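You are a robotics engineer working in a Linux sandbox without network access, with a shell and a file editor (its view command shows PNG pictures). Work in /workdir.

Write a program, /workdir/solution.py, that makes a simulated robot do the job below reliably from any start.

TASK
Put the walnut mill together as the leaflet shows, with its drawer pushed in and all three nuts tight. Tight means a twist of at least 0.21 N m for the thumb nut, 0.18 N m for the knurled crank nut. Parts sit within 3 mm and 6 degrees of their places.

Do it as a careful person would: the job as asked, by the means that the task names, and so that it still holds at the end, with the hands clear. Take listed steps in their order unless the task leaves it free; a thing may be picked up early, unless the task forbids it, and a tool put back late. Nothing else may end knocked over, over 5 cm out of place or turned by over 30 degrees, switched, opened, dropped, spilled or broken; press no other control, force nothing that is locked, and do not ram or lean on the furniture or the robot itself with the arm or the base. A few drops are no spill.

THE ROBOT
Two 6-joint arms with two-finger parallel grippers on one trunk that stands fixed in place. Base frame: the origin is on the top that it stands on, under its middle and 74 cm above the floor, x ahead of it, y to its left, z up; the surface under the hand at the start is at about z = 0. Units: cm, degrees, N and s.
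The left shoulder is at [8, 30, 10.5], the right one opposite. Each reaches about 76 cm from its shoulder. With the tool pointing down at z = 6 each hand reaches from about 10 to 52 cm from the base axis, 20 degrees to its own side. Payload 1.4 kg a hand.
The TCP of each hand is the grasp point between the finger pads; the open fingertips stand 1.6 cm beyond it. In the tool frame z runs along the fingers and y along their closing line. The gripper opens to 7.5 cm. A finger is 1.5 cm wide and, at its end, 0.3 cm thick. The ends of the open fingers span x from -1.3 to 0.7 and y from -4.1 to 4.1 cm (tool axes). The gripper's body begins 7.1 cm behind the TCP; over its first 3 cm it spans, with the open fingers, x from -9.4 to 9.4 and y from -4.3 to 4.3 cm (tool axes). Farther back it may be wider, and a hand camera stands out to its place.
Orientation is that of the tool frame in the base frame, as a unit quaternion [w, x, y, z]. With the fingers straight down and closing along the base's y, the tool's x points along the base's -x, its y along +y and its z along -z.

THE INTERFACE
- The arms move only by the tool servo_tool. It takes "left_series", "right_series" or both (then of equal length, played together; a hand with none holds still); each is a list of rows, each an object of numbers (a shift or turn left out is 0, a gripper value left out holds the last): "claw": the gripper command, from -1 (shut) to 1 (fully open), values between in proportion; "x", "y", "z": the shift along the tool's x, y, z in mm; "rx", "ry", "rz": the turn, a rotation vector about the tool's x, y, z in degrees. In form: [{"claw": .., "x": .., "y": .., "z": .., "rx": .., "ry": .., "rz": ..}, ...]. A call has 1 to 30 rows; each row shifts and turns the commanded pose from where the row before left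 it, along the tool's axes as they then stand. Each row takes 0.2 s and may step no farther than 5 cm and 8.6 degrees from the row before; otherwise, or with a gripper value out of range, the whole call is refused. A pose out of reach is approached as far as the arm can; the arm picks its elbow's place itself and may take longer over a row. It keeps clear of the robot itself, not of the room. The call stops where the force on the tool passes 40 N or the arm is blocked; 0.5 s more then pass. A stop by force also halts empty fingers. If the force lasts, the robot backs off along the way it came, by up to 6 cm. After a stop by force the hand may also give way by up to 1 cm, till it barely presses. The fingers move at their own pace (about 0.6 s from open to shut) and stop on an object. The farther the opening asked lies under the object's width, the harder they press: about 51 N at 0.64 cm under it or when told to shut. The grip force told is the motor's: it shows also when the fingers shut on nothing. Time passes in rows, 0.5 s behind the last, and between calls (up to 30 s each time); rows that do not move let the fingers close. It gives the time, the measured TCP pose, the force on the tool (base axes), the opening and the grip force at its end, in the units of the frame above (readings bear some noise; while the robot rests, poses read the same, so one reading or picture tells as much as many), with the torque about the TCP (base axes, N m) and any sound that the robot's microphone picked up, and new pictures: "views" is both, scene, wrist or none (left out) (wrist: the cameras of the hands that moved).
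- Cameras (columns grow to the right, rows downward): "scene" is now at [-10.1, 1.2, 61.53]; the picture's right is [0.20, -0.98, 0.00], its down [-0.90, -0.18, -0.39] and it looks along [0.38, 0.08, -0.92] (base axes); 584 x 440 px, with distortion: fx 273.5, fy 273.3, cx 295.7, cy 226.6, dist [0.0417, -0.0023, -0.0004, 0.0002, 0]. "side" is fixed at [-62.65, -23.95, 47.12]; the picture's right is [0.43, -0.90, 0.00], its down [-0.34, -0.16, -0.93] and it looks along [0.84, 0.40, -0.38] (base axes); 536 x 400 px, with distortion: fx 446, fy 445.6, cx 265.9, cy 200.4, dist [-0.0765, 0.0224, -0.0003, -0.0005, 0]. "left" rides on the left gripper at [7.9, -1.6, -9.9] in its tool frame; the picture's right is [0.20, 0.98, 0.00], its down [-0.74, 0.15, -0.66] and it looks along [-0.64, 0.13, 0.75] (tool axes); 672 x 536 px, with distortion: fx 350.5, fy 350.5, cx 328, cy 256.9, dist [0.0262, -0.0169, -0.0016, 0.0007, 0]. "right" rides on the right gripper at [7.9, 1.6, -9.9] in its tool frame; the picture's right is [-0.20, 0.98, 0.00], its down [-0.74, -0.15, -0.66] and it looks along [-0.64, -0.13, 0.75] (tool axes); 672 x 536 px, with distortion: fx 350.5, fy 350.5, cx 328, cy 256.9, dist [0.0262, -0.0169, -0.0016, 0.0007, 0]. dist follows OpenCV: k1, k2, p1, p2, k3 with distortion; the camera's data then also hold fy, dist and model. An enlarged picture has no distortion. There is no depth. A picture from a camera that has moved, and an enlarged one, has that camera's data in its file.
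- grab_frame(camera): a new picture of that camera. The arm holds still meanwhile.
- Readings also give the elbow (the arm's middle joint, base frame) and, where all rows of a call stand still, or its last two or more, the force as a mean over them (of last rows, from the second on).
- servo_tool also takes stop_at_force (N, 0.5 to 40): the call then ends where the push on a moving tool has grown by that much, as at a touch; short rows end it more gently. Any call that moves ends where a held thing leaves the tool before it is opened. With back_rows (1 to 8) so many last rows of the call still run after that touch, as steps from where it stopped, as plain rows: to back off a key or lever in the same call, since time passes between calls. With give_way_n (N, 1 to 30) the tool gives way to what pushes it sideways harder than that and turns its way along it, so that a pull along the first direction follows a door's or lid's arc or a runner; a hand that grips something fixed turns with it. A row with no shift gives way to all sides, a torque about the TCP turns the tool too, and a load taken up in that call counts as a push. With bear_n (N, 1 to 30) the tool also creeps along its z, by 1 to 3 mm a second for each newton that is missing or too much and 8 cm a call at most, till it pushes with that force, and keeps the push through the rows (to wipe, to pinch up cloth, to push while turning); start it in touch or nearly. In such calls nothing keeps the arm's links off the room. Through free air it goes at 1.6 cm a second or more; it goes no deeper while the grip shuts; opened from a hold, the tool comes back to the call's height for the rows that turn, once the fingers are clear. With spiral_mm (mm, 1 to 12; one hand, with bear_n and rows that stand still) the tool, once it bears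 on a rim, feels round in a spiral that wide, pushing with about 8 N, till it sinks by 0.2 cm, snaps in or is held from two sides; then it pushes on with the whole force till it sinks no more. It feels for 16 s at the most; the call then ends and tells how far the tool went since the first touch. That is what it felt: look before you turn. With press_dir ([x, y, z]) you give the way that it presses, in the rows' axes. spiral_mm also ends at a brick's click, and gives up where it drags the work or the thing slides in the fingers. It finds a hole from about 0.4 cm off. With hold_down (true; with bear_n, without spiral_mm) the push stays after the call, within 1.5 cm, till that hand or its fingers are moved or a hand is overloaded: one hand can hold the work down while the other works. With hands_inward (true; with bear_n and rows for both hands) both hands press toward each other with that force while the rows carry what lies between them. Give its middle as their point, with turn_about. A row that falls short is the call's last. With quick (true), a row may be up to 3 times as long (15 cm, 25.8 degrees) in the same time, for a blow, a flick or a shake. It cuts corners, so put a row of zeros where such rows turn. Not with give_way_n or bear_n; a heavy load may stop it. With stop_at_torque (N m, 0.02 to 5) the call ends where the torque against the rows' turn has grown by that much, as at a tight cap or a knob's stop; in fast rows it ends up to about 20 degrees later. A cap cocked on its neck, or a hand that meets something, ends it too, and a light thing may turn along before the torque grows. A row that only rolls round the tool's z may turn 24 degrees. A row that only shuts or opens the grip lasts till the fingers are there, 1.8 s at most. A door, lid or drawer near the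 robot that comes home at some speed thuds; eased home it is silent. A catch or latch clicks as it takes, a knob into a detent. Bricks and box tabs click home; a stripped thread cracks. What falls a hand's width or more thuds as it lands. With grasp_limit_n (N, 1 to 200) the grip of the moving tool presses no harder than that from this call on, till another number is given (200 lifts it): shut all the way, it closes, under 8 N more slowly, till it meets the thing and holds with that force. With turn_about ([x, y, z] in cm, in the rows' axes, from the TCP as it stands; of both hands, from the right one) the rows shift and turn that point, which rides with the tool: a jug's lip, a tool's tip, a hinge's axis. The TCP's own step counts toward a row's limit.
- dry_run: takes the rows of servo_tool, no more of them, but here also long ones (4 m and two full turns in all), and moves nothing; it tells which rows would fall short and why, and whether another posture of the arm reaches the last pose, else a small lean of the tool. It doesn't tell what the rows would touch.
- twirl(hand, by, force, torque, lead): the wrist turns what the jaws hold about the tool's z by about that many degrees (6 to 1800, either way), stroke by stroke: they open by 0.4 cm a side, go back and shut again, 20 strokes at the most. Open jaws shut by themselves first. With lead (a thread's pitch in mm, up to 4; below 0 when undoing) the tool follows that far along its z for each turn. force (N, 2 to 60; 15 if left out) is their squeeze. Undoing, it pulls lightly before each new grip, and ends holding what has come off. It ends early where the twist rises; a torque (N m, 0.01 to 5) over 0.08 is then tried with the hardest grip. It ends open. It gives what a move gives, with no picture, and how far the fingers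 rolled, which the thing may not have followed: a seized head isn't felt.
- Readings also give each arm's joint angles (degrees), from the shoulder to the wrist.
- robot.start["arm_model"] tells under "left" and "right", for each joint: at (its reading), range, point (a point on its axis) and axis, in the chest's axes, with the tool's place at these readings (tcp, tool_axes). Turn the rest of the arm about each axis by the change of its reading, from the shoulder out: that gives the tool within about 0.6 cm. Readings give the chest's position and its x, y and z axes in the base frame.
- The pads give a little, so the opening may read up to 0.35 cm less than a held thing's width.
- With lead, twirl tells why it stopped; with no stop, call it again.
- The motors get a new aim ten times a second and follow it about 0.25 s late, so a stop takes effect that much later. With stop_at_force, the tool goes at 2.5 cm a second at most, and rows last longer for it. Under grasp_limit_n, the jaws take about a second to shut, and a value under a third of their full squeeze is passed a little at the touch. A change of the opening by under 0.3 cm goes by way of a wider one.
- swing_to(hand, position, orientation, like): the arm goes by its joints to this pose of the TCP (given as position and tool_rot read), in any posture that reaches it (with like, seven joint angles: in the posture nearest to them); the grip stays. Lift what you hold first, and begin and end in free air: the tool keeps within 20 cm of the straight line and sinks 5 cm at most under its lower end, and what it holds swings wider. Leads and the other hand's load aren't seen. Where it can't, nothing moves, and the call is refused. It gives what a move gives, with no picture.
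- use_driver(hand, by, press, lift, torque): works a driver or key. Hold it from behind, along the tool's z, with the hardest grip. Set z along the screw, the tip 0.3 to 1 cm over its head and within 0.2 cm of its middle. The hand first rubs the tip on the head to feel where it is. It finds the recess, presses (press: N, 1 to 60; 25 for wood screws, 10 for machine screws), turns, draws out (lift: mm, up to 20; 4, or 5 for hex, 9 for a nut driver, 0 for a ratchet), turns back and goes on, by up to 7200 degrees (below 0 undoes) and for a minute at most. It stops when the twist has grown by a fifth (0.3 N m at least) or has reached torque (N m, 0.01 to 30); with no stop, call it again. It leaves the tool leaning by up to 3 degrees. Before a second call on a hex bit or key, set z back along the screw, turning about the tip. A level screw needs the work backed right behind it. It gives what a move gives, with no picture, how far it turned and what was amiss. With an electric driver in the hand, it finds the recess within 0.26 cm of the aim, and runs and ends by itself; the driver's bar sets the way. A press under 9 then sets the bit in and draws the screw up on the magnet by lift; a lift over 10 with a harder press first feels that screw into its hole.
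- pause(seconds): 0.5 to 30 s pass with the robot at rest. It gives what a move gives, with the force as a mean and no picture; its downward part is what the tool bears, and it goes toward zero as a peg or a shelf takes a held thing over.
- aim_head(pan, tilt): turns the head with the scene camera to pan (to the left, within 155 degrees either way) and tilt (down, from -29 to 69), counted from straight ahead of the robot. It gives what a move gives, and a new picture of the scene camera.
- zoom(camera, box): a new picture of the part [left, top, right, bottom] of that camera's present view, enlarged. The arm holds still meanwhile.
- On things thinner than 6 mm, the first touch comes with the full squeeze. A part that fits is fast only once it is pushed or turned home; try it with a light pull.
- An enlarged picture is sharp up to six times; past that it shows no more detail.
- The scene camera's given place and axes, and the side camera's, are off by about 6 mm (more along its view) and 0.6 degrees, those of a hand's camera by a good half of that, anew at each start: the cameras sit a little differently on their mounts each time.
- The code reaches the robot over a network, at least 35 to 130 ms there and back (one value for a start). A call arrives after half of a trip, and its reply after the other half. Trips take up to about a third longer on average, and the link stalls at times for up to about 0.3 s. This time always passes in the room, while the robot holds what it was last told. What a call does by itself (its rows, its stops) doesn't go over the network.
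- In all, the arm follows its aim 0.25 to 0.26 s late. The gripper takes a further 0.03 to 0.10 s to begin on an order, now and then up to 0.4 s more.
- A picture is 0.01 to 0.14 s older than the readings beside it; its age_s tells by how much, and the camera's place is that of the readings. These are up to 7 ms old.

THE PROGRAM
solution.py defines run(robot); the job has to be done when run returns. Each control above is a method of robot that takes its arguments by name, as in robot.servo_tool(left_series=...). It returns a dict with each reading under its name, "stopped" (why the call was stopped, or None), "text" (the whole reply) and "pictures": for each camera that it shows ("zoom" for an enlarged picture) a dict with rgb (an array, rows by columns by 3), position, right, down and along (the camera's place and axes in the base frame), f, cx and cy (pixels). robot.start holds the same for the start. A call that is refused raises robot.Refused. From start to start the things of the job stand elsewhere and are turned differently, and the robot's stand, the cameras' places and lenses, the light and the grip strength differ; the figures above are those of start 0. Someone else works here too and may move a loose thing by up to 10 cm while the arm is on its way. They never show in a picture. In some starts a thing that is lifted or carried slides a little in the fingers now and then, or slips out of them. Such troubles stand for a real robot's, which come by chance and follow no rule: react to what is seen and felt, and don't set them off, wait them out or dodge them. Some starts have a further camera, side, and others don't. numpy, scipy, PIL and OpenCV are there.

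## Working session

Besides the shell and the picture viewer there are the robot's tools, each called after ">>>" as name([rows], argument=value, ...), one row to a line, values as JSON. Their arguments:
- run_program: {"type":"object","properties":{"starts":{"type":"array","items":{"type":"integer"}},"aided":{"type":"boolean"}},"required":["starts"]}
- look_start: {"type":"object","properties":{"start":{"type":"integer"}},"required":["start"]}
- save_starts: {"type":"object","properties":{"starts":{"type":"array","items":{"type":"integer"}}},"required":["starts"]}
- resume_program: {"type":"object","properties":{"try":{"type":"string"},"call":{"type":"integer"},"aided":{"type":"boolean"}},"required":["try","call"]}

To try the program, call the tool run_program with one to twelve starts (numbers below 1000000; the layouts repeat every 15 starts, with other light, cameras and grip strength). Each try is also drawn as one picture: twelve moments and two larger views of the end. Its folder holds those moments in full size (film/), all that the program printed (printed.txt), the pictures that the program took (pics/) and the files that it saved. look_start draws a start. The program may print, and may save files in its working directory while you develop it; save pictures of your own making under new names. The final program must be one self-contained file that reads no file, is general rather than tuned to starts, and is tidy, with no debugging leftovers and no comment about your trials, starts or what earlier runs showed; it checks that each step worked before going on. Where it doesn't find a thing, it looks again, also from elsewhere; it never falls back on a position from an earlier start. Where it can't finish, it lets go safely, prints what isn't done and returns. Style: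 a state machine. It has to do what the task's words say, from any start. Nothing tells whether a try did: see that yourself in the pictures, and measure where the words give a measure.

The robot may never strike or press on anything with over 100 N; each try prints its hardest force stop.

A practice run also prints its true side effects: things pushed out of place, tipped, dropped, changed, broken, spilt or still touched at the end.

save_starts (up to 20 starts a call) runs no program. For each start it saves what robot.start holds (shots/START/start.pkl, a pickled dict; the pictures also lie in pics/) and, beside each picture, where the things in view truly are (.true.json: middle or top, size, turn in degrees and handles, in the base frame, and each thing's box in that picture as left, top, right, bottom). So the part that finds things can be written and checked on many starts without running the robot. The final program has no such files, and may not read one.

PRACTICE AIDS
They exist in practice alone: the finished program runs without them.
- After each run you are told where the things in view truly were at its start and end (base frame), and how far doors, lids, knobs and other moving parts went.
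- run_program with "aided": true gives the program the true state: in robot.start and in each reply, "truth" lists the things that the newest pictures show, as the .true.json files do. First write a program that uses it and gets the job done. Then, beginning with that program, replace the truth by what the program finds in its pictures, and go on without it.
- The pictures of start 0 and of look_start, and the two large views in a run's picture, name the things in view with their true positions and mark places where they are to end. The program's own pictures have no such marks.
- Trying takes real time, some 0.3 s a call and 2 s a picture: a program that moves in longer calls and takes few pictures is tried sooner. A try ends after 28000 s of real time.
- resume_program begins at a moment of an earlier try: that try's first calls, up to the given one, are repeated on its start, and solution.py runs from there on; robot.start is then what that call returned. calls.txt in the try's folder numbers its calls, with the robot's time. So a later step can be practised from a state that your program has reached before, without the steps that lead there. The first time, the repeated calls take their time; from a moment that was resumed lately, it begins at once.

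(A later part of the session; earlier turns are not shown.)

```bash
cd /workdir && cat src/s80_job.py
```

```text
# ----------------------------------------------------------------------------
# The job, as a state machine. Each state returns the next one.
# ----------------------------------------------------------------------------

SETBACKS_PER_STEP, MOVES_PER_STEP, MISSES_PER_FIT, LOOKS_PER_SEARCH = 8, 24, 9, 10
TWIST_MARGIN, MOST_NUDGE = 1.7, 4.6


class Job(Worker):
    """done counts the finished steps; fitted is the present step's part, once it is on the mill."""

    def __init__(self, robot):
        super().__init__(robot)
        self.done = self.setbacks = self.moves = self.looks = 0
        self.plan = self.fitted = self.looked_from = self.unseen = self.drift = None
        self.goal, self.nudged = Frame(self.table), 0.0

    @property
    def step(self):
        return STEPS[self.done]

    @property
    def seat(self):
        return self.part(self.step.holder).world @ self.step.seat

    @property
    def way(self):
        return self.mill.world[:3, :3] @ self.step.way

    @property
    def loose_parts(self):
        return [part for part in self.parts if part.found and part.parent is self.table and part.kind.pinches]

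    def enter(self, state):
        try:
            return state()
        except Exception as trouble:
            print(f"{state.__name__}: {trouble}")
            self.setbacks += 1
            for arm in self.arms.values():
                self.room.shun(arm)
            if state == self.give_up:
                return self.report
            return self.recover if self.setbacks <= SETBACKS_PER_STEP + 3 else self.give_up

    def work(self, state):
        while state:
            state = self.enter(state)

    # Finding things.

    def prepare(self):
        for arm in self.arms.values():
            self.calibrate(arm)
            raised = vec(arm.posture[0], -25, 80, 70, 0, 0)
            arm.move(*forward(arm.side, np.linspace(arm.posture, raised, 20)[1:]), step=4.5)
        self.chart()
        self.seek(self.scene.panorama())
        self.calibrate_head()
        self.chart()
        return self.survey

    def survey(self):
        """Looks over the table from the head, and finds anew each part that is not where it was."""
        for arm in self.arms.values():
            self.park(arm)
        crank = self.part("crank")
        if crank.parent is self.mill:
            self.recognise(crank, self.resting_poses(CRANK_STEP, [0.0]))
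        self.turn_head(0)
        picture = self.scene.panorama()
        for part in self.parts:
            if part.found and part.parent is self.table:
                misses = len(part.missed_at) * (part.middle[2] < 8)
                part.found = self.pin([picture], part, SEEN + 0.3 * misses) if self.in_view(picture, part) else not misses
        self.unseen = ground_near(list(ROOT.values()), 60) & ~self.seek(picture)
        self.looks = 0
        if isinstance(self.plan, Carry) and self.plan.final and not self.plan.part.found:
            heights = [self.step.short] + [gate.start for gate in self.step.gates]
            self.plan.part.found = self.recognise(self.plan.part, self.resting_poses(self.step, heights))
        return self.search

    def resting_poses(self, step, heights):
        """Where a step's part may have come to rest on its way to the seat."""
        seat, way = self.part(step.holder).world @ step.seat, self.mill.world[:3, :3] @ step.way
        return [moved(seat @ rot_z(angle) @ step.droop, height * way)
                for angle in range(0, 360, 15 if step.name == "crank" else 360) for height in heights]

    def search(self):
        """Looks for what is still missing: with the head turned, then with a hand's camera behind things."""
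        blind = self.unseen & self.top
        blind[blind] = np.min([body.distance(GROUND[blind] + UP) for body in self.occluders], 0) > 1.5
        if not self.missing or not blind.any() or self.looks == LOOKS_PER_SEARCH:
            for arm in self.arms.values():
                self.park(arm)
            self.chart()
            demand(self.mill.found, "the mill is not to be seen")
            return self.choose
        self.looks += 1
        if self.looks <= 2:
            self.turn_head(HEAD_SWEEP * (-1) ** self.looks)
            self.unseen &= ~self.seek(self.scene.panorama())
            return self.search
        likely = ndimage.gaussian_filter(1.0 * blind, 4) * blind * np.exp(-np.linalg.norm(GROUND - self.mill.place, axis=2) / 25)
        spot = GROUND.reshape(-1, 3)[likely.argmax()]
        self.unseen &= ~ground_near([spot], 4)
        for arm in sorted(self.arms.values(), key=lambda arm: norm(ROOT[arm.side] - spot)):
            self.park(self.partner(arm))
            if self.go_and_look(arm, spot + UP, 4.0, rise=(35, 80), screens=self.furniture):
                picture = arm.camera.whole()
                self.match([picture], [])
                self.unseen &= ~(self.seek(picture) & ground_near([spot], 30))
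                break
        return self.search

    # Deciding what to do.

    def choose(self):
        if self.done == len(STEPS) or self.moves == MOVES_PER_STEP:
            return self.withdraw
        for part in filter(self.sits_right, self.parts):
            self.fitted = part if part.parent is self.mill else part.put(self.mill).loosen(0.15, 1.5)
        if self.fitted and not self.step.screwed and (self.fitted.place - self.seat[:3, 3]) @ self.way < self.step.within:
            return self.advance
        self.moves += 1
        demand(self.candidates, f"no {self.step.name} is to be seen")
        self.plan = self.room.with_least_slack(self.plan_making_room)
        if self.plan:
            return self.nudge
        self.plan = self.room.with_least_slack(lambda: self.plan_step() or self.plan_clearing())
        demand(self.plan, f"the hands find no way to fit the {self.step.name}")
        return {Carry: self.fetch, Push: self.push, Strokes: self.screw}[type(self.plan)]

    def sits_right(self, part):
        """Whether a part is straight on the present step's seat, or as near as the hand was to bring it."""
        step = self.step
        return part.found and part.kind.name == step.name and step.holds(inverse(self.seat) @ part.world, 1.5 * step.short + 0.3)

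    @property
    def candidates(self):
        return [self.fitted] if self.fitted else [part for part in self.loose_parts if part.kind.name == self.step.name]

    @property
    def lane(self):
        """Points on the present step's part, all along its way to the seat."""
        poses = np.array(self.step.moves(self.mill.world, SWAYS[0])) @ self.seat
        return apply(poses, KINDS[self.step.name].shape.skin).reshape(-1, 3)

    def plan_making_room(self):
        """A nudge of the mill, if something that cannot be taken away is in the drawer's way."""
        enough = min(0.5 * self.setbacks - 0.7, LANE_ROOM / 2)
        if self.fitted or self.step.way[2] or self.room.distance(self.lane, [self.mill, *self.loose_parts]).min() > enough:
            return None
        return plan_nudge(self.room, self.mill, self.lane, self.loose_parts, MOST_NUDGE - self.nudged)

    def plan_step(self):
        """The best plan for what the present step needs next."""
        room, step, fitted, seat = self.room, self.step, self.fitted, self.seat[:3, 3]
        if not fitted:
            return cheapest(map(self.plan_fitting, self.candidates))
        if not step.screwed:
            stroke = self.way * ((seat - fitted.place) @ self.way)
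            pushes = (Push(room, fitted, apply(fitted.world, DRAWER_KNOB), share * stroke) for share in (1.0, 0.67, 0.33))
            return next((push for push in pushes if np.isfinite(push.cost)), None)
        if step.name == "thumb nut":
            return cheapest(Strokes(room, arm, fitted, seat) for arm in self.arms.values())
        return plan_counterhold(room, self.part("crank"), fitted, seat)

    def plan_fitting(self, part):
        seats = self.seats_for(part)
        if not seats or any(other is not part and other.distance(self.lane).min() < 1.0 for other in self.loose_parts):
            return None
        ways_in = [(sway, self.step.moves(self.mill.world, sway)) for sway in SWAYS]
        return plan_carry(self.room, part, seats, ways_in if self.step.way[2] else ways_in[:1], self.lift_of(part))

    def lift_of(self, part):
        """The moves that bring a part clear of where it lies. One that sits askew on the mill would jam unless levelled."""
        if part.middle[2] < 8:
            return LIFT
        level = turned_about(aligning(part.world[:3, 2], UP), part.place) if tilt_of(part.world) < 30 else LIFT[0]
        return [LIFT[0]] + [moved(level, z * UP) for z in np.linspace(0.1, max(self.step.hover, 5), 4)]

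    def seats_for(self, part):
        """The part's seat; of the crank's four, those in which it droops clear of the posts and a hand can hold it later."""
        if self.step is not CRANK_STEP:
            return [self.seat]
        seats, costs = self.seat @ rot_z(np.arange(0.0, 360, 90)), []
        for seat in seats:
            with part.imagined(seat @ self.step.droop):
                plan = plan_counterhold(self.room, part, self.part("crank nut"), apply(seat, UP * 0.8))
            off_posts = abs(wrap(yaw_of(inverse(self.mill.world) @ seat), 180))
            costs.append(plan.cost + 0.3 * max(40 - off_posts, 0) if plan else np.inf)
        return list(seats[np.array(costs) < min(costs) + 2.5 + 20 * self.room.slack])

    def plan_clearing(self):
        """A carry that takes away a loose part that is in the way, if that helps."""
        points = np.array([self.candidates[0].middle, self.seat[:3, 3] + self.way * self.step.hover])
        others = sorted(set(self.loose_parts) - set(self.candidates), key=lambda other: other.distance(points).min())
        for k, other in enumerate(others):
            with disregarded(others[:k + 1]):
                plan = self.plan_step()
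            if plan:
                hands = apply(plan.tools, [PAD, (8, 0, -10)]).reshape(-1, 3)
                carry = plan_carry(self.room, other, keep_clear=np.vstack([points, hands, self.lane]))
                if not carry:
                    break
                with disregarded(others[:k]), other.imagined(carry.goal):
                    return self.plan_step() and carry
        return None

    # Carrying a part.

    def fetch(self):
        carry = self.plan
        arm, part = carry.arm, carry.part
        self.goal.put(self.part(self.step.holder) if carry.final else self.table, carry.goal)
        self.park(self.partner(arm))
        part.missed_at.append(part.middle)
        self.reach(arm, part, carry.grip, carry.opening)
        self.grasp(arm, part, carry.width)
        part.missed_at.clear()
        arm.move(*self.lift_of(part)[1:] @ arm.hand.world)
        demand(arm.gripping and self.see(arm, part, wide=False), f"the {part.kind.name} is not in the hand")
        self.aim_at([self.goal.world])
        return self.insert if carry.final else self.set_down

    def aim_at(self, goals):
        demand(self.plan.renew(self.room, goals), f"the {self.plan.part.kind.name} sits badly in the hand")
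        self.goal.put(self.goal.parent, self.plan.goal)

    def set_down(self):
        carry = self.plan
        arm, part = carry.arm, carry.part
        self.travel(arm, carry.tool_for(LIFT[-1] @ self.goal.world))
        for height in (1.5, 0.2):
            self.see(arm, part, wide=height > 1)
            demand(arm.gripping, f"the {part.kind.name} is not in the hand")
            arm.move(carry.tool_for(moved(self.goal.world, UP * height)))
        arm.press(carry.tool_for(moved(self.goal.world, UP * -0.3)))
        self.let_go(arm, carry.release)
        self.doubt(part.put(self.table, self.goal.world), 0.3, 3)
        demand(self.see(arm, part, wide=False), f"the {part.kind.name} did not stay where it was put")
        return self.choose if carry.planned else self.recover

    def insert(self):
        carry, step = self.plan, self.step
        arm, part = carry.arm, carry.part
        self.travel(arm, carry.tool_for(step.moves(self.mill.world, carry.sway)[-1] @ self.goal.world))
        self.watch(self.partner(arm), (part.middle + apply(self.goal.world, part.shape.middle)) / 2, step.mouth,
                   unlike=part.middle - arm.camera.place)
        arm.hand.mistrust()
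        self.look_at_fit(wide=True)
        self.aim_at([self.goal.world])
        self.lower()
        self.let_go(arm, carry.release, self.mill)
        part.local = part.local @ step.droop
        self.doubt(part, 0.15, 1.5 + 0.4 * tilt_of(step.droop))
        if not (self.inspect(arm, part, part.middle, part.shape.radius) and self.sits_right(part)):
            part.put(self.table)
            raise Setback(f"the {step.name} does not sit right")
        self.fitted = part
        return self.choose

    @property
    def way_left(self):
        return (self.plan.part.place - self.goal.place) @ self.way

    def before_seat(self, distance, guide):
        """The pose on the way to the seat, on the axis of the guiding part."""
        place = self.step.offset(self.mill.world, distance, self.plan.sway) @ self.goal.world
        if guide is not self.mill:
            axis = guide.world[:3, 2]
            place[:3, 3] = guide.place + axis * (place[2, 3] - guide.place[2]) / axis[2]
        return place

    def look_at_fit(self, wide):
        step = self.step
        guides = [self.part(gate.guide) for gate in step.gates]
        demand(self.see(self.plan.arm, self.mill, self.part(step.holder), self.plan.part, also=guides,
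                        radius=step.mouth, wide=wide), f"the {step.name} or the mill is not where it was")
        self.looked_from = self.way_left

    def lower(self):
        """Brings the held part along its way, through each gate and on until it will go no farther."""
        step, misses, blocked = self.step, 0, False
        while self.way_left > step.short + min(0.25 + 0.1 * misses, 0.55 * (step.gates[-1].start - step.short)):
            left = self.way_left
            ahead = [gate for gate in step.gates if gate.start < left + 0.18]
            if blocked:
                misses += 1
                demand(misses < MISSES_PER_FIT, f"the {step.name} does not go on")
                gate = min(step.gates, key=lambda gate: abs(gate.start - left))
                blocked = not self.pass_gate(gate._replace(start=left), misses)
            elif ahead:
                blocked = not self.pass_gate(ahead[0], 0)
            if not blocked and len(ahead) < 2:
                end = self.plan.tool_for(self.before_seat(step.short, self.part(step.gates[-1].guide)))
                self.plan.arm.press(end, moved(end, -0.4 * UP - 0.3 * self.way))
                blocked = True

    def pass_gate(self, gate, misses):
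        """Lines the held part up with a gate, taps it in, and rubs where it stands on the rim. Tells whether it is in."""
        arm, part, way = self.plan.arm, self.plan.part, self.way
        if misses == 0:
            self.drift = np.zeros(3)
        elif misses % 4 == 3:
            arm.hand.mistrust()
        aside = np.cross(way, RANDOM.normal(size=3)) * 0.04 * min(misses, 3) - self.drift
        spin = rot_z(self.step.wiggle * (0, 0, 1, -1)[misses % 4])

        def mouth():
            return self.before_seat(gate.start, self.part(gate.guide))

        def tool_at(height):
            return self.plan.tool_for(moved(mouth() @ spin, aside + height * way))

        for _ in range(4):
            far = self.way_left - gate.start > 1.4
            arm.move(tool_at(0.9 if far else gate.lead), step=0.8)
            demand(norm(arm.lag) < 2.2, f"something is in the {part.kind.name}'s way")
            if gate.play < 0.3 and (misses % 2 or self.looked_from - gate.start > (3.0 if far else 0.6 + 5 * gate.play)):
                self.look_at_fit(wide=far)
            off = inverse(mouth()) @ part.world
            if not far and norm(np.cross(off[:3, 3], self.step.way)) < 0.2 + gate.play and tilt_of(off) < 2:
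                break
        self.settle(arm, tool_at(gate.lead), part.local[:3, 3], within=max(0.6 * gate.play, 0.06))
        inside = gate.start - min([0.3] + [0.55 * (gate.start - g.start) for g in self.step.gates if g.start < gate.start - 0.2])
        arm.press(tool_at(-0.55), step=0.15)
        if self.way_left > inside:
            landed = part.place - mouth()[:3, 3]
            self.drift = np.clip(self.drift + 0.5 * (landed - landed @ way * way), -0.3, 0.3)
            self.rub(arm, tool_at(self.way_left - gate.start), way, self.step.wiggle)
            arm.press(tool_at(-0.8))
        return self.way_left < inside

    # Pushing and screwing.

    def nudge(self):
        """Pushes the mill a little aside."""
        arm, mill, tools = self.plan.arm, self.mill, self.plan.tools
        grip, stroke = inverse(mill.world) @ tools[0], (tools[-1] - tools[0])[:3, 3]
        self.park(self.partner(arm))
        self.reach(arm, mill, grip, 0.0)
        self.nudged += norm(stroke)
        self.shove(arm, mill.world @ grip, stroke)
        self.draw_back(arm, stroke)
        self.doubt(mill.put(self.table, moved(mill.world, stroke)), 0.4, 2 * norm(stroke))
        return self.survey

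    def draw_back(self, arm, stroke):
        arm.press(moved(arm.hand.world, -0.8 * unit(stroke)))
        self.let_go(arm, 0.0)
        arm.open(FULL_OPENING / 2)

    def push(self):
        """Pushes the drawer home."""
        arm, drawer, tools = self.plan.arm, self.fitted, self.plan.tools
        planned = inverse(drawer.world)
        self.park(self.partner(arm))
        self.reach(arm, drawer, planned @ tools[0], 0.0)
        tools = drawer.world @ planned @ tools
        arm.press(*tools, moved(tools[-1], -(PUSH_GAP + 1.0) * self.way), step=0.35)
        stroke = (tools[-1] - tools[0])[:3, 3]
        self.draw_back(arm, stroke)
        drawer.put(self.mill, moved(drawer.world, stroke)).loosen((0.1, 0.15 * norm(stroke), 0.05), (0.3, 0.3, 1.0))
        return self.check_drawer

    def check_drawer(self):
        drawer = self.part("drawer").loosen((0.03, 0.15, 0.01), 0.1)
        demand(self.inspect(self.plan.arm, drawer, apply(drawer.world, DRAWER_KNOB), 4.0), "the drawer does not show")
        return self.choose

    def screw(self):
        strokes, nut, step = self.plan, self.fitted, self.step
        arm, partner = strokes.arm, self.partner(strokes.arm)
        if strokes.counterhold is None:
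            self.park(partner)
        else:
            self.park(arm)
            self.hold_crank(partner, strokes.counterhold)
        self.reach(arm, nut, inverse(nut.world) @ strokes.tool(nut.place, strokes.entry), strokes.opening)
        arm.move(*strokes.arc(nut.place, strokes.entry, strokes.first))
        demand(self.see(arm, self.mill, nut, radius=4, wide=False), f"the {step.name} is not where it was")
        seat = vec(*nut.place[:2], self.seat[2, 3])
        turned = THREAD * np.clip(1.05 - (nut.place - seat)[2] / step.short, 0, 1)
        if abs(turned - nut.turned) > THREAD / 4:
            nut.turned = turned
        self.run_down(strokes, nut, seat, step.short)
        tight = not step.twist or self.tighten(strokes, nut, seat, TWIST_MARGIN * step.twist)
        arm.relax(strokes.opening)
        arm.move(*strokes.arc(seat + 0.3 * UP, strokes.azimuth, strokes.entry))
        self.let_go(arm, strokes.opening)
        if strokes.counterhold is not None:
            self.let_go(partner, KNOB_OPENING)
        nut.put(self.mill, self.seat).loosen((0.05, 0.05, 0.3), 1.0)
        demand(self.inspect(arm, nut, nut.middle, 2.0), f"the {step.name} does not show")
        demand(tight and step.holds(inverse(self.seat) @ nut.world, 0.25), f"the {step.name} is not home")
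        return self.advance

    def hold_crank(self, arm, grip):
        """Takes the crank by its knob and lifts it level."""
        crank = self.part("crank")
        self.reach(arm, crank, grip, KNOB_OPENING)
        self.grasp(arm, crank, KNOB_WIDTH)
        for _ in range(3):
            tool = levelled(crank, self.seat[:3, 3]) @ inverse(crank.local)
            arm.move(tool, step=0.4)
            self.settle(arm, tool)
            seen = self.see(arm, self.mill, crank, wide=False)
            if not seen or tilt_of(crank.world) < 1.5:
                break
        arm.held = None
        crank.put(self.mill).loosen(0.05, 1.0)
        demand(seen, "the crank does not show")

    def advance(self):
        self.done += 1
        self.setbacks, self.moves, self.fitted = 0, 0, None
        return self.check_drawer if self.done == len(STEPS) - 1 else self.choose

    # Getting out of trouble, and ending.

    def recover(self):
        """Frees both hands, then has a new look at everything."""
        for arm in sorted(self.arms.values(), key=lambda arm: arm.held is not None):
            if arm.held and isinstance(self.plan, Carry):
                return self.unload
            if self.room.clearance(arm, arm.posture[None], arm.width).min() < 2.5:
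                self.let_go(arm, min(arm.width + 1.5, FULL_OPENING))
        return self.survey if self.setbacks <= SETBACKS_PER_STEP else self.withdraw

    def unload(self):
        """Takes the held part away from the mill and finds it a spot on the table."""
        carry, step = self.plan, self.step
        arm, part = carry.arm, carry.part
        arm.relax()
        if not arm.gripping:
            part.found = False
            self.let_go(arm, min(arm.width + 2, FULL_OPENING))
            return self.recover
        self.see(arm, part)
        if carry.final and norm(part.place - self.goal.place) < step.hover:
            out = moved(arm.hand.world, self.way * (step.hover - self.way_left))
            arm.move(out, moved(out, 2 * UP), step=0.4)
        carry.sway, carry.planned, carry.moves = None, False, LIFT
        self.park(self.partner(arm))
        for rests in (part.kind.rests[:1], part.kind.rests):
            for spot in free_spots(self.room, part):
                places = lying_poses(self.room, part, spot, rests)
                if places and carry.renew(self.room, places):
                    self.goal.put(self.table, carry.goal)
                    return self.set_down
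        raise Setback(f"there is no spot for the {part.kind.name}")

    def give_up(self):
        """Lowers what a hand still holds until something bears it, and lets go."""
        for arm in self.arms.values():
            while arm.held and arm.held.corners[:, 2].min() > 0 and arm.move(moved(arm.hand.world, -UP), within=0):
                pass
            self.let_go(arm, min(arm.width + 1.5, FULL_OPENING))
        return self.report

    def withdraw(self):
        for arm in self.arms.values():
            self.park(arm)
        return self.report

    def report(self):
        if self.done < len(STEPS):
            print("Not done:", ", ".join(step.task for step in STEPS[self.done:]))
        else:
            print("The mill is put together.")


def run(robot):
    job = Job(robot)
    job.work(job.prepare)
```

```bash
cd /workdir && cat hooks.py dev.py ed.py tr.sh v.py keep/feas.py
```

```text
# ---- development hooks ----
import pickle,sys,os,traceback,types,re,time
exec(open('/workdir/truth.py').read())
np.set_printoptions(precision=2,suppress=True,linewidth=200)
G=globals()
STATIC={**{n:v for n,v in G.items() if isinstance(v,(Shape,Kind))},**{'K'+n:k for n,k in KINDS.items()},**{'F%d'%n:k for n,k in FINGERS.items()},**{'S%d'%n:k for n,k in enumerate(STEPS)}}
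class Pk(pickle.Pickler):
    def persistent_id(s,o):
        if isinstance(o,Log): return ('robot',)
        if isinstance(o,type) and G.get(o.__name__) is o and o.__module__==Log.__module__: return ('class',o.__name__)
        if isinstance(o,(Shape,Kind,Step)):
            for n,v in STATIC.items():
                if v is o: return ('static',n)
        if isinstance(o,np.ndarray) and o.size>200000: return ('big',)
def dump(o,f):
    with open(f,'wb') as h: Pk(h).dump(o)
def undump(f,robot=None):
    class U(pickle.Unpickler):
        def persistent_load(s,p): return robot if p[0]=='robot' else G[p[1]] if p[0]=='class' else STATIC[p[1]] if p[0]=='static' else None
    r=U(open(f,'rb')).load()
    for p in r[0].parts: p.__dict__.setdefault('missed_at',[]); p.__dict__.setdefault('turned',0.); r[0].__dict__.setdefault('nudged',0.); r[0].__dict__.setdefault('table_votes',0)
    return r
def _gs(s):
    d={k:v for k,v in s.__dict__.items() if k in('focal','centre','camera','size')}
    if getattr(s,'keep',0): d['png']=cv2.imencode('.png',np.dstack([s.rgb,s.masked]),[cv2.IMWRITE_PNG_COMPRESSION,1])[1].tobytes()
    return d
def _ss(s,d):
    s.__dict__.update(d)
    if 'png' in d: a=cv2.imdecode(np.frombuffer(d['png'],np.uint8),-1); s.rgb=a[...,:3].copy(); s.masked=a[...,3].copy()
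    else: s.masked=np.zeros(s.size[::-1],np.uint8)
Picture.__getstate__=_gs; Picture.__setstate__=_ss
class Log:
    n=0; f=None
    def __init__(s,robot): s.r=robot; s.start=robot.start; s.Refused=robot.Refused; s.truth=robot.start.get('truth'); s.L=[]
    def __getattr__(s,n):
        f=getattr(s.r,n)
        def g(**k):
            Log.n+=1; r=f(**k)
            if r.get('truth'): s.truth=r['truth']
            s.L.append((Log.n,n,k,{a:b for a,b in r.items() if a!='pictures'}))
            for l in r.get('text','').split('\n'):
                if not l.startswith(('left_','right_','clock','chest','head','left joints','right joints','taken','stops so far')) and 'of its own' not in l: say('  !!',l[:300])
            return r
        return g
def say(*a):
    if Log.f: _print(Log.n,*a,file=Log.f,flush=True)
    else: _print(*a)
def wrapm(cls,name,after):
    f=getattr(cls,name)
    def g(s,*a,**k): r=f(s,*a,**k); after(s,r,*a,**k); return r
    setattr(cls,name,g)
def _sent(s,r,aims,*a,**k):
    who='<'.join(f.name for f in traceback.extract_stack()[::-1] if f.name not in('g','_sent','send'))
    o=''
    if s.held: 
        d=inverse(JOB.goal.world)@s.held.world; o=f'off {s.held.place-JOB.goal.place} rot {JOB.goal.world[:3,:3]@rotvec_of(d)}'
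    say(' ','<'.join(who.split('<')[:2]),s.side[0],len(aims),'pad',s.pad,'lag',s.lag,'w',s.width,'F',np.array(s.reply[s.side+'_ft_force']),'Tz',s.reply[s.side+'_torque'][2],o)
def drawfit(P,sights,w=480):
    k=w/P.size[0]; im=cv2.resize((255*(P.rgb[:,:,::-1]/255)**.7).astype(np.uint8),None,fx=k,fy=k,interpolation=cv2.INTER_AREA)
    for s in sights:
        if s.picture is not P: continue
        px=(P.project(apply(s.body.world,s.points))[0]+.5)*k-.5
        for (u,v),m in zip(np.clip(px,-9,9000),s.matched): cv2.circle(im,(int(u*8),int(v*8)),5,(0,255,0) if m else (0,0,255),-1,cv2.LINE_AA,3)
    return cv2.resize(im,(w,int(w*.78)))
def nameof(b): return b.kind.name if hasattr(b,'kind') else 'f'
def hook_match():
    m=Worker.match; last={}
    wrapm(Fit,'search',lambda s,r,*a: last.update(F=s,n=last.get('n',0)+1)); wrapm(Fit,'accept',lambda s,r,*a: last.update(F=s))
    def g(s,pictures,needed,*a,**k):
        tag=f'{Log.n:04d}'
        if not os.path.exists(f'look/{tag}.pkl'):
            for P in pictures: P.keep=1
            dump((s,pictures,needed,a,k),f'look/{tag}.pkl')
            for P in pictures: P.keep=0
        b=needed[-1] if needed else s.mill; w0=b.world; l0=b.local.copy(); arm=next((x for x in s.arms.values() if x.camera is pictures[-1].camera),s.arms['left']); h0=arm.pad
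        last['n']=0; r=m(s,pictures,needed,*a,**k); F=last['F']
        cv2.imwrite(f'look/{tag}.jpg',np.hstack([drawfit(P,F.sights) for P in pictures]))
        T=[t for t in (s.robot.truth or []) if TN.get(t['name'])==nameof(b)]; o=''
        if T: t=min(T,key=lambda t:norm(t['centre']-b.middle)); o=f"true-est {t['centre']-b.middle} tilt {t['tilt']}/{tilt_of(b.world):.1f}"
        say('  LOOK',r,last['n'],' '.join(f'{nameof(x)[:7]}={F.support(x):.2f}' for x in dict.fromkeys([b]+[q.body for q in F.sights]) if x is b or x is s.mill),'/'.join(f'{F.support(b,P):.1f}' for P in pictures),'dhand',arm.pad-h0,'dlocal',twist_of(inverse(l0)@b.local),o)
        return r
    Worker.match=g
def layout(): return json.load(open('/workdir/keep/truths.json'))[int(os.getcwd().split('start')[-1])%15]
def hook_find():
    R=[]; wrapm(Search,'rate',lambda s,r,g,*m: R.append((r,m)))
    f=Search.find
    def g(s,top):
        R.clear(); r=f(s,top); p=s.part; C=[(x,m) for x,m in R if m]
        e=lambda m:min([norm(t['centre']-m) for t in layout() if TN.get(t['name'],t['name'])==p.kind.name],default=-1)
        B=[max([x for x,m in C if m[0] is P],key=lambda x:x.merit) for P in dict.fromkeys(m[0] for x,m in C)]
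        say('  FIND',p.kind.name,r,f'pre {max([x.merit for x,m in R if not m],default=0):.2f}',[f'{x.merit:.2f}/{x.fit.support():.2f} e{e(x.middle):.1f} T{tilt_of(x.pose):.0f}' for x in B],p.middle if r else '')
        if r: P=C[-1][1][0]; cv2.imwrite(f'look/{Log.n:04d}_f.jpg',drawfit(P,B[-1].fit.sights))
        return r
    Search.find=g; k=Worker.seek
    def seek(s,P):
        tag=f'look/{Log.n:04d}_seek'; P.keep=1; dump((s,P),tag+'.pkl'); P.keep=0; r=k(s,P)
        S=[Sight(P,p,s.occluders) for p in s.parts if p.found]; cv2.imwrite(tag+'.jpg',drawfit(P,S,1000)); return r
    Worker.seek=seek
    def charted(s,r):
        P=s.scene.last; H=s.room.heights; a=cv2.remap(P.rgb[...,::-1],P.project(GROUND)[0].astype(np.float32),None,cv2.INTER_LINEAR); a=np.uint8(255*(a/255)**.6)
        m=(H>0)&s.top; a[H>99]//=3; a[m]=np.c_[0*H[m],255-H[m]*9,255+0*H[m]]; say('  CHART',s.room.rest['left'][[0,3]],s.room.rest['right'][[0,3]])
        cv2.imwrite(f'look/{Log.n:04d}_chart.png',cv2.resize(a[::-1,::-1],None,fx=3,fy=3,interpolation=0))
    wrapm(Camera,'whole',lambda s,r: setattr(s,'last',r)); wrapm(Worker,'chart',charted)
def truth_survey(s):
    T=json.load(open('/workdir/keep/truths.json')); t0=[t for t in s.robot.start['truth'] if 'base' in t['name']][0]
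    T=min(T,key=lambda L:sum(norm(np.subtract(t['centre'],t0['centre']))+abs(t['yaw']-t0['yaw']) for t in L if 'base' in t['name']))
    if s.mill.found:
        for a in s.arms.values(): s.park(a)
        s.scene.whole(); N=[t for t in s.robot.truth if t['name'] in TN and (t['centre'][2]<5 or 'base' in t['name'])]; say('TRUTH',[(t['name'],t['centre'],t['yaw'],t['tilt']) for t in s.robot.truth if t['name'] in TN]); used=[]
        for t in N:
            c=[p for p in s.parts if p.kind.name==TN[t['name']] and p.parent is s.table and p not in used]
            if c: p=min(c,key=lambda p:norm(p.middle-t['centre'])); used.append(p); p.put(s.table,truth_pose(t)).loosen_flat(.15,1); p.found=True
        return s.choose
    for t in T:
        if t['name'] in TN:
            p=next(p for p in s.parts if p.kind.name==TN[t['name']] and not p.found); p.put(s.table,truth_pose(t)).loosen_flat(.15,1); p.found=True
            if p.kind.name=='spindle': p.loosen(.1,1)
    s.room.set_clutter(truth_heights(T)); s.room.rest={'left':vec(20,-35,100,55,0,0),'right':vec(-20,-35,100,55,0,0)}
    for a in s.arms.values(): s.park(a)
    s.match([s.scene.whole(),s.scene.close_up(s.mill.middle,16)],[s.mill])
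    return s.choose
import json
_print=print
def print(*a,**k):
    _print(*a,**k)
    if Log.f and not k:
        say('PRINT',*a)
        if sys.exc_info()[0] not in (None,Setback,KeyboardInterrupt): say('CRASH',traceback.format_exc())
def run(robot):
    global JOB
    R=Log(robot); Log.f=open('trace.txt','w'); os.makedirs('look',exist_ok=True); os.makedirs('ck',exist_ok=True); t0=time.time()
    cv2.setNumThreads(1); CFG.update(CFG.get('by',{}).get(int(os.getcwd().split('start')[-1]),{}))
    wrapm(Arm,'send',_sent); hook_match(); hook_find()
    if CFG.get('truth'): Job.survey=truth_survey; truth_survey.__name__='survey'
    if CFG.get('resume'):
        f=CFG['resume']; JOB,name=undump(f,R); Log.n=int(re.findall(r'ck/(\d+)',f)[0]); JOB.room.set_clutter(JOB.room.heights)
    else: JOB,name=Job(R),'prepare'; JOB.done=CFG.get('first',0)
    def enter(s,state):
        name=state.__name__; dump((s,name),f'ck/{Log.n:04d}_{name}.pkl'); c=s.plan
        say('STATE',name,STEPS[min(s.done,len(STEPS)-1)].name,f't={time.time()-t0:.0f} cpu={time.process_time():.0f}',f'{c.part.kind.name} {c.arm.side} cost {c.cost:.1f} final {c.final} w {c.width} pad {apply(c.grip,PAD)} q {solve(c.arm.side,c.part.world@c.grip).round()} -> {solve(c.arm.side,c.goal@c.grip).round()}' if name=='fetch' else '')
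        if name=='choose':
            while s.done in CFG.get('skip',()): s.done+=1
        if CFG.get('until') and eval(CFG['until']): raise KeyboardInterrupt
    try:
        if CFG.get('exp'): G[CFG['exp']](JOB,R)
        else:
            e=Job.enter; Job.enter=lambda s,state:(enter(s,state),e(s,state))[1]; JOB.work(getattr(JOB,name))
    except KeyboardInterrupt: print('until',JOB.done,round(time.time()-t0))
    except Exception: say(traceback.format_exc()); print(traceback.format_exc()[-400:])
    finally: dump((JOB,'choose'),f'ck/{Log.n:04d}_end.pkl'); pickle.dump(R.L,open('log.pkl','wb'))
import glob,pickle,json,sys
for f in sorted(glob.glob('/workdir/src/s*.py')): exec(compile(open(f).read(),f,'exec'))
from mont import mont
from scipy.spatial import cKDTree
np.set_printoptions(precision=2,suppress=True,linewidth=170)
def load(f):
    p={k:(np.array(v) if isinstance(v,list) else v) for k,v in json.load(open(f+'.json')).items()}; p['rgb']=cv2.imread(f+'.png')[:,:,::-1].copy(); return p
def campose(p):
    u,_,v=np.linalg.svd(np.array([p['right'],p['down'],p['along']]).T); return pose(u@v,p['position'])
def mkpic(p,parent=None,frame=None):
    rgb=p['rgb']
    if 'dist' in p:
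        K=np.array([[p['f'],0,p['cx']],[0,p['fy'],p['cy']],[0,0,1]]);K2=K.copy();K2[1,1]=p['f']
        rgb=cv2.undistort(rgb,K,np.array(p['dist']),None,K2)
    if frame is None:
        frame=Frame(parent).put(parent,campose(p))
    P=Picture(rgb,p['f'],(p['cx'],p['cy']),frame)
    if 'dist' in p: P.masked[:6]=P.masked[-6:]=1; P.masked[:,:6]=P.masked[:,-6:]=1
    return P
def draw(P,sights,k=1.5,txt=''):
    im=cv2.resize((255*(P.rgb[:,:,::-1]/255)**.6).astype(np.uint8),None,fx=k,fy=k,interpolation=cv2.INTER_CUBIC)
    for s in sights:
        if s.picture is not P: continue
        px=(P.project(apply(s.body.world,s.points))[0]+.5)*k-.5
        for (u,v),m in zip(np.clip(px,-9,9000),s.matched): cv2.circle(im,(int(u*8),int(v*8)),8,(0,255,0) if m else (0,0,255),-1,cv2.LINE_AA,3)
    cv2.putText(im,txt,(4,18),0,.6,(0,255,255),1,cv2.LINE_AA)
    return im
def calibrate(make,par,fits,bodies,iters=4,sig=.2,width=1.5,fixed=()):
    names=[n for n in par if n not in fixed]; p0=dict(par)
    for it in range(iters):
        keys={(b.key,) if hasattr(b,'key') else () for b in bodies}; kof=lambda b:(b.key,) if hasattr(b,'key') else ()
        SH={k:make(*k,**par) for k in keys}; ALT={k:[make(*k,**{**par,n:par[n]+.01}) for n in names] for k in keys}
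        for b in bodies: b.shape=SH[kof(b)]
        H=np.eye(len(names))/sig**2; g=-np.array([par[n]-p0[n] for n in names])/sig**2
        for F in fits:
            F.look(); F.refine((2*width,width))
            A=[];y=[];W=[]
            for s in F.sights:
                px,sl,sc=s.linearise(F.loose); s.probe(px,int(4*width)+3); miss=s.match(px,np.hypot(width,.012*sc)); lk=s.likely
                rows=np.einsum("nc,nck->nk",s.normal,sl); J=np.zeros((len(px),len(names)))
                if s.body in bodies:
                    eye=apply(inverse(s.body.world),s.picture.camera.place); sh=SH[kof(s.body)]; alt=ALT[kof(s.body)]
                    def at(shape):
                        P,T,_=shape.edges(eye)
                        d,i=cKDTree(np.c_[P,.3*T]).query(np.c_[s.points,.3*s.tangents],k=4)
                        D=P[i]-s.points[:,None]; Tm=T[i]+s.tangents[:,None]; Tm/=np.linalg.norm(Tm,axis=2,keepdims=True)+1e-9
                        D-=(D*Tm).sum(2,keepdims=True)*Tm
                        D=D[np.arange(len(D)),np.linalg.norm(D,axis=2).argmin(1)]
                        ok=np.linalg.norm(D,axis=1)<.03
                        return ((s.picture.project(apply(s.body.world,s.points+D))[0]-px)*s.normal).sum(1),ok
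                    b0,ok0=at(sh)
                    for k,a in enumerate(alt):
                        b1,ok=at(a); J[:,k]=(b1-b0)/.01*ok*ok0
                A.append(np.c_[J,rows]);y.append(miss);W.append(lk/(lk+.2)/(2*np.hypot(.6,.02*sc))**2)
            if not A: continue
            A=np.vstack(A);y=np.concatenate(y);W=np.concatenate(W);n=len(names)
            N=A.T@(A*W[:,None]);b=A.T@(W*y); N[n:,n:]+=np.eye(len(N)-n); b[n:]-=F.state
            K=N[:n,n:]@np.linalg.inv(N[n:,n:]); H+=N[:n,:n]-K@N[n:,:n]; g+=b[:n]-K@b[n:]
        d=np.linalg.solve(H,g)
        for n,v in zip(names,d): par[n]+=v
    sd=np.sqrt(np.diag(np.linalg.inv(H)))
    print(', '.join(f'{n}={par[n]:.3f}({s*1000:.0f})' for n,s in zip(names,sd)))
    return par
exec(open('/workdir/plot.py').read())

class FakeRobot:
    def __init__(s,start): s.start=start
def draw_balls(im,P,c,r,k=1,col=(0,255,255)):
    px,d=P.project(c)
    for p,dd,rr in zip(px,d,r):
        if dd>rr+1 and abs(p).max()<5000: cv2.circle(im,(int(p[0]*k),int(p[1]*k)),int(k*rr*P.focal/dd),col,1,cv2.LINE_AA)
exec(open('/workdir/truth.py').read())
def truth_of(n):
    n%=15; T=[]
    def add(L):
        for t in L:
            if not any(t['name']==u['name'] and norm(np.subtract(t['centre'],u['centre']))<1 for u in T): T.append(t)
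    for f in glob.glob(f'/workdir/runs/00[39]_start{n}/log.pkl'):
        for _,_,r,_ in pickle.load(open(f,'rb')): add(r.get('truth') or [])
    for g in glob.glob(f'/workdir/shots/{n}/pics/*.true.json'):
        j=json.load(open(g)); add(j if isinstance(j,list) else j.get('things',j))
    return T
exec(compile(open('/workdir/hooks.py').read(),'/workdir/hooks.py','exec'))
TT=json.load(open('/workdir/keep/truths.json'))
def world_of(n):
    s=Job(FakeRobot(pickle.load(open(f'/workdir/shots/{n}/start.pkl','rb'))))
    for t in TT[n]:
        if t['name'] in TN:
            p=next(p for p in s.parts if p.kind.name==TN[t['name']] and not p.found); p.put(s.table,truth_pose(t)); p.found=True
    s.room.set_clutter(truth_heights(TT[n])); s.room.rest={'left':vec(20,-35,100,55,0,0),'right':vec(-20,-35,100,55,0,0)}
    return s
def why(s,p,place,moves,top=6):
    tools,widths,poor=p.kind.grasps; at=((place@p.kind.turns)[:,None]@tools).reshape(-1,4,4); w=np.tile(widths,len(p.kind.turns))
    for a in s.arms.values():
        st=[(m@at,w,0) for m in moves]+[(moved(moves[0]@at,b*way_out(moves[0]@at)),np.minimum(w+1.4,7.5),.2*b) for b in (0,1.5,3.5,6)]
        Q=[solve(a.side,t) for t,_,_ in st]; J=np.array([joint_room(a.side,q) for q in Q]); ok=np.flatnonzero(J.min(0)>-5)
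        if not len(ok): print(a.side,'out of reach',J.min(0).max()); continue
        C=np.array([s.room.clearance(a,q[ok],o[ok],[p])-wn for q,(t,o,wn) in zip(Q,st)]); S=np.array([strain(a.side,q[ok]) for q in Q]).max(0)
        sc=np.minimum(C.min((0,2)),(J.min(0)[ok]-5)/10)
        for k in np.argsort(-sc)[:top]:
            t=at[ok[k]]; print(a.side,'pad',apply(inverse(place)@t,PAD).round(1),'lean %.0f az %.0f'%(angle_between(t[:3,2],-UP),bearing(t[:3,1])-90),'q',Q[0][ok[k]].round(),'jr %.0f@%d'%(J[:,ok[k]].min(),J[:,ok[k]].argmin()),'strain %.1f'%S[k],'clear',C[:,k,:3].min(0),C[:,k,:3].argmin(0))
def upto(s,n):
    for s.done,step in enumerate(STEPS[:n]):
        p=[p for p in s.loose_parts if p.kind.name==step.name][-1]; p.put(s.mill,s.part(step.holder).world@step.seat)
    s.done=n
def pano(n):
    S=pickle.load(open(f'/workdir/runs/009_start{n}/shots.pkl','rb'))
    r,W=[(r,p) for t,c,r,p in S if t=='whole'][0]; tiles=[p for t,c,r,p in S if t=='tile']
    s=Job(FakeRobot(pickle.load(open(f'/workdir/shots/{n}/start.pkl','rb')))); s.head.local=camera_pose(W)
    for a in s.arms.values(): a.note(r)
    P=s.scene.develop(W); k=3; big=cv2.resize(P.rgb,None,fx=k,fy=k,interpolation=cv2.INTER_CUBIC); ref=big.copy(); f=P.focal*k; c=(P.centre+.5)*k-.5
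    for p in tiles:
        z=f/p['f']; M=np.array([[z,0,c[0]-z*p['cx']],[0,z,c[1]-z*p['cy']]])
        w=cv2.warpAffine(p['rgb'],M,big.shape[1::-1],flags=cv2.INTER_CUBIC,borderMode=cv2.BORDER_REPLICATE); m=cv2.warpAffine(np.ones(p['rgb'].shape[:2],np.uint8),M,big.shape[1::-1],flags=0)>0
        big[m]=np.clip(w[m]*np.median(ref[m]/(w[m]+.1),axis=0),0,255)
    return s,Picture(big,f,c,s.scene)
PANOS=(0,1,2,3,4,5,6,7,8,10,13,14)
def put_truth(s,n):
    for t in TT[n%15]:
        if t['name'] in TN:
            p=next(p for p in s.parts if p.kind.name==TN[t['name']] and not p.found); p.put(s.table,truth_pose(t)).loosen_flat(.15,1); p.found=True
def sub(f,*pairs):
    f='/workdir/'+(f if '.' in f else 'src/'+f+'.py'); s=open(f).read()
    for a,b in zip(pairs[::2],pairs[1::2]):
        assert s.count(a)==1,(f,s.count(a),a[:80])
        s=s.replace(a,b)
    open(f,'w').write(s)
def between(f,a,b,new):
    """replace from a up to (not including) b; b None = end"""
    f='/workdir/'+(f if '.' in f else 'src/'+f+'.py'); s=open(f).read(); assert s.count(a)==1,(f,s.count(a),a)
    i=s.index(a); j=len(s) if b is None else s.index(b,i+1)
    open(f,'w').write(s[:i]+new+s[j:])
#!/bin/bash
# tr.sh run start pattern [from] [to]
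awk -v a=${4:-0} -v b=${5:-99999} '($1+0>=a && $1+0<=b)' /workdir/runs/$(printf %03d $((10#$1)))_start$2/trace.txt | grep -E "${3:-.}" | sed -E 's/ +/ /g; s/\[ /[/g; s/ \]/]/g; s/([ [-])0\./\1./g' | cut -c1-${W:-200}
import cv2,numpy as np,sys,glob
L='/workdir/runs/%03d_start%s/look/'%(int(sys.argv[1]),sys.argv[2])
ims=[cv2.imread(L+'%04d.jpg'%int(f)) for f in sys.argv[3:]]; w=max(i.shape[1] for i in ims)
cv2.imwrite('/tmp/m.jpg',np.vstack([np.pad(i,((0,0),(0,w-i.shape[1]),(0,0))) for i in ims]))
exec(open('/workdir/dev.py').read())
def feas(s):
    out=[]; room=s.room
    for s.done,step in enumerate(STEPS):
        s.fitted=None
        if not s.candidates: continue
        p=s.candidates[0]; o=step.name[:7]+':'; seat=None
        for it in range(7):
            c=room.with_least_slack(s.plan_making_room)
            if not s.done and not s.fitted: o+='<%.1f>'%room.distance(s.lane,[s.mill,*s.loose_parts]).min()
            if c:
                pt=apply(c.tools[0],PAD); st=(c.tools[1]-c.tools[0])[:3,3]; lv=(pt-s.mill.middle)*(1,1,0); an=math.degrees(np.cross(lv,st)[2]/(81+lv@lv))
                o+=f'[nudge {c.arm.side} {c.cost:.1f} {pt} {st} {an:.0f} q{solve(c.arm.side,c.tools[0]).round()}]'; s.nudged+=norm(st); s.mill.put(s.table,moved(turned_about(rot_z(an),pt),st)@s.mill.world); continue
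            c=room.with_least_slack(lambda: s.plan_step() or s.plan_clearing())
            if c is None: o+='NONE'; break
            if isinstance(c,Carry):
                if c.part.kind is not p.kind: o+='(%s)'%c.part.kind.name[:7]
                tool=c.goal@c.grip; o+=f"{c.arm.side[0].upper()}{c.cost:.0f}"+(f"@{angle_between(tool[:3,2],-UP):.0f}" if c.final else '>')+'~'*bool(c.final and norm(c.sway))
                if c.final:
                    p=c.part; seat=c.goal if step.name=='crank' else s.seat@rot_z(40*(step.name=='spindle'))
                    if not step.short: break
                    s.fitted=p.put(s.mill,moved(seat,s.way*step.short)); seat=None
                else: c.part.put(s.table,c.goal)
            elif isinstance(c,Push):
                o+=f'/{c.arm.side[0]}{c.cost:.0f}'
                break
                o+='[%s %.0fcm %.0f]'%(c.part.kind.name,norm(apply(c.moves[-1],c.part.place)-c.part.place),yaw_of(c.moves[-1])); c.part.put(s.table,c.moves[-1]@c.part.world)
            else: o+=f'/{c.arm.side[0]}{c.cost:.0f}@{c.lean}x{c.first-c.last:.0f}'; break
        p.put(s.mill,s.seat if seat is None else seat)
        out.append(o)
    return ' '.join(out)
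if __name__=='__main__':
  for n in map(int,sys.argv[1:]):
    t0=time.time(); o=feas(world_of(n)); print(n,f'{time.time()-t0:.0f}s',o,flush=True)
```

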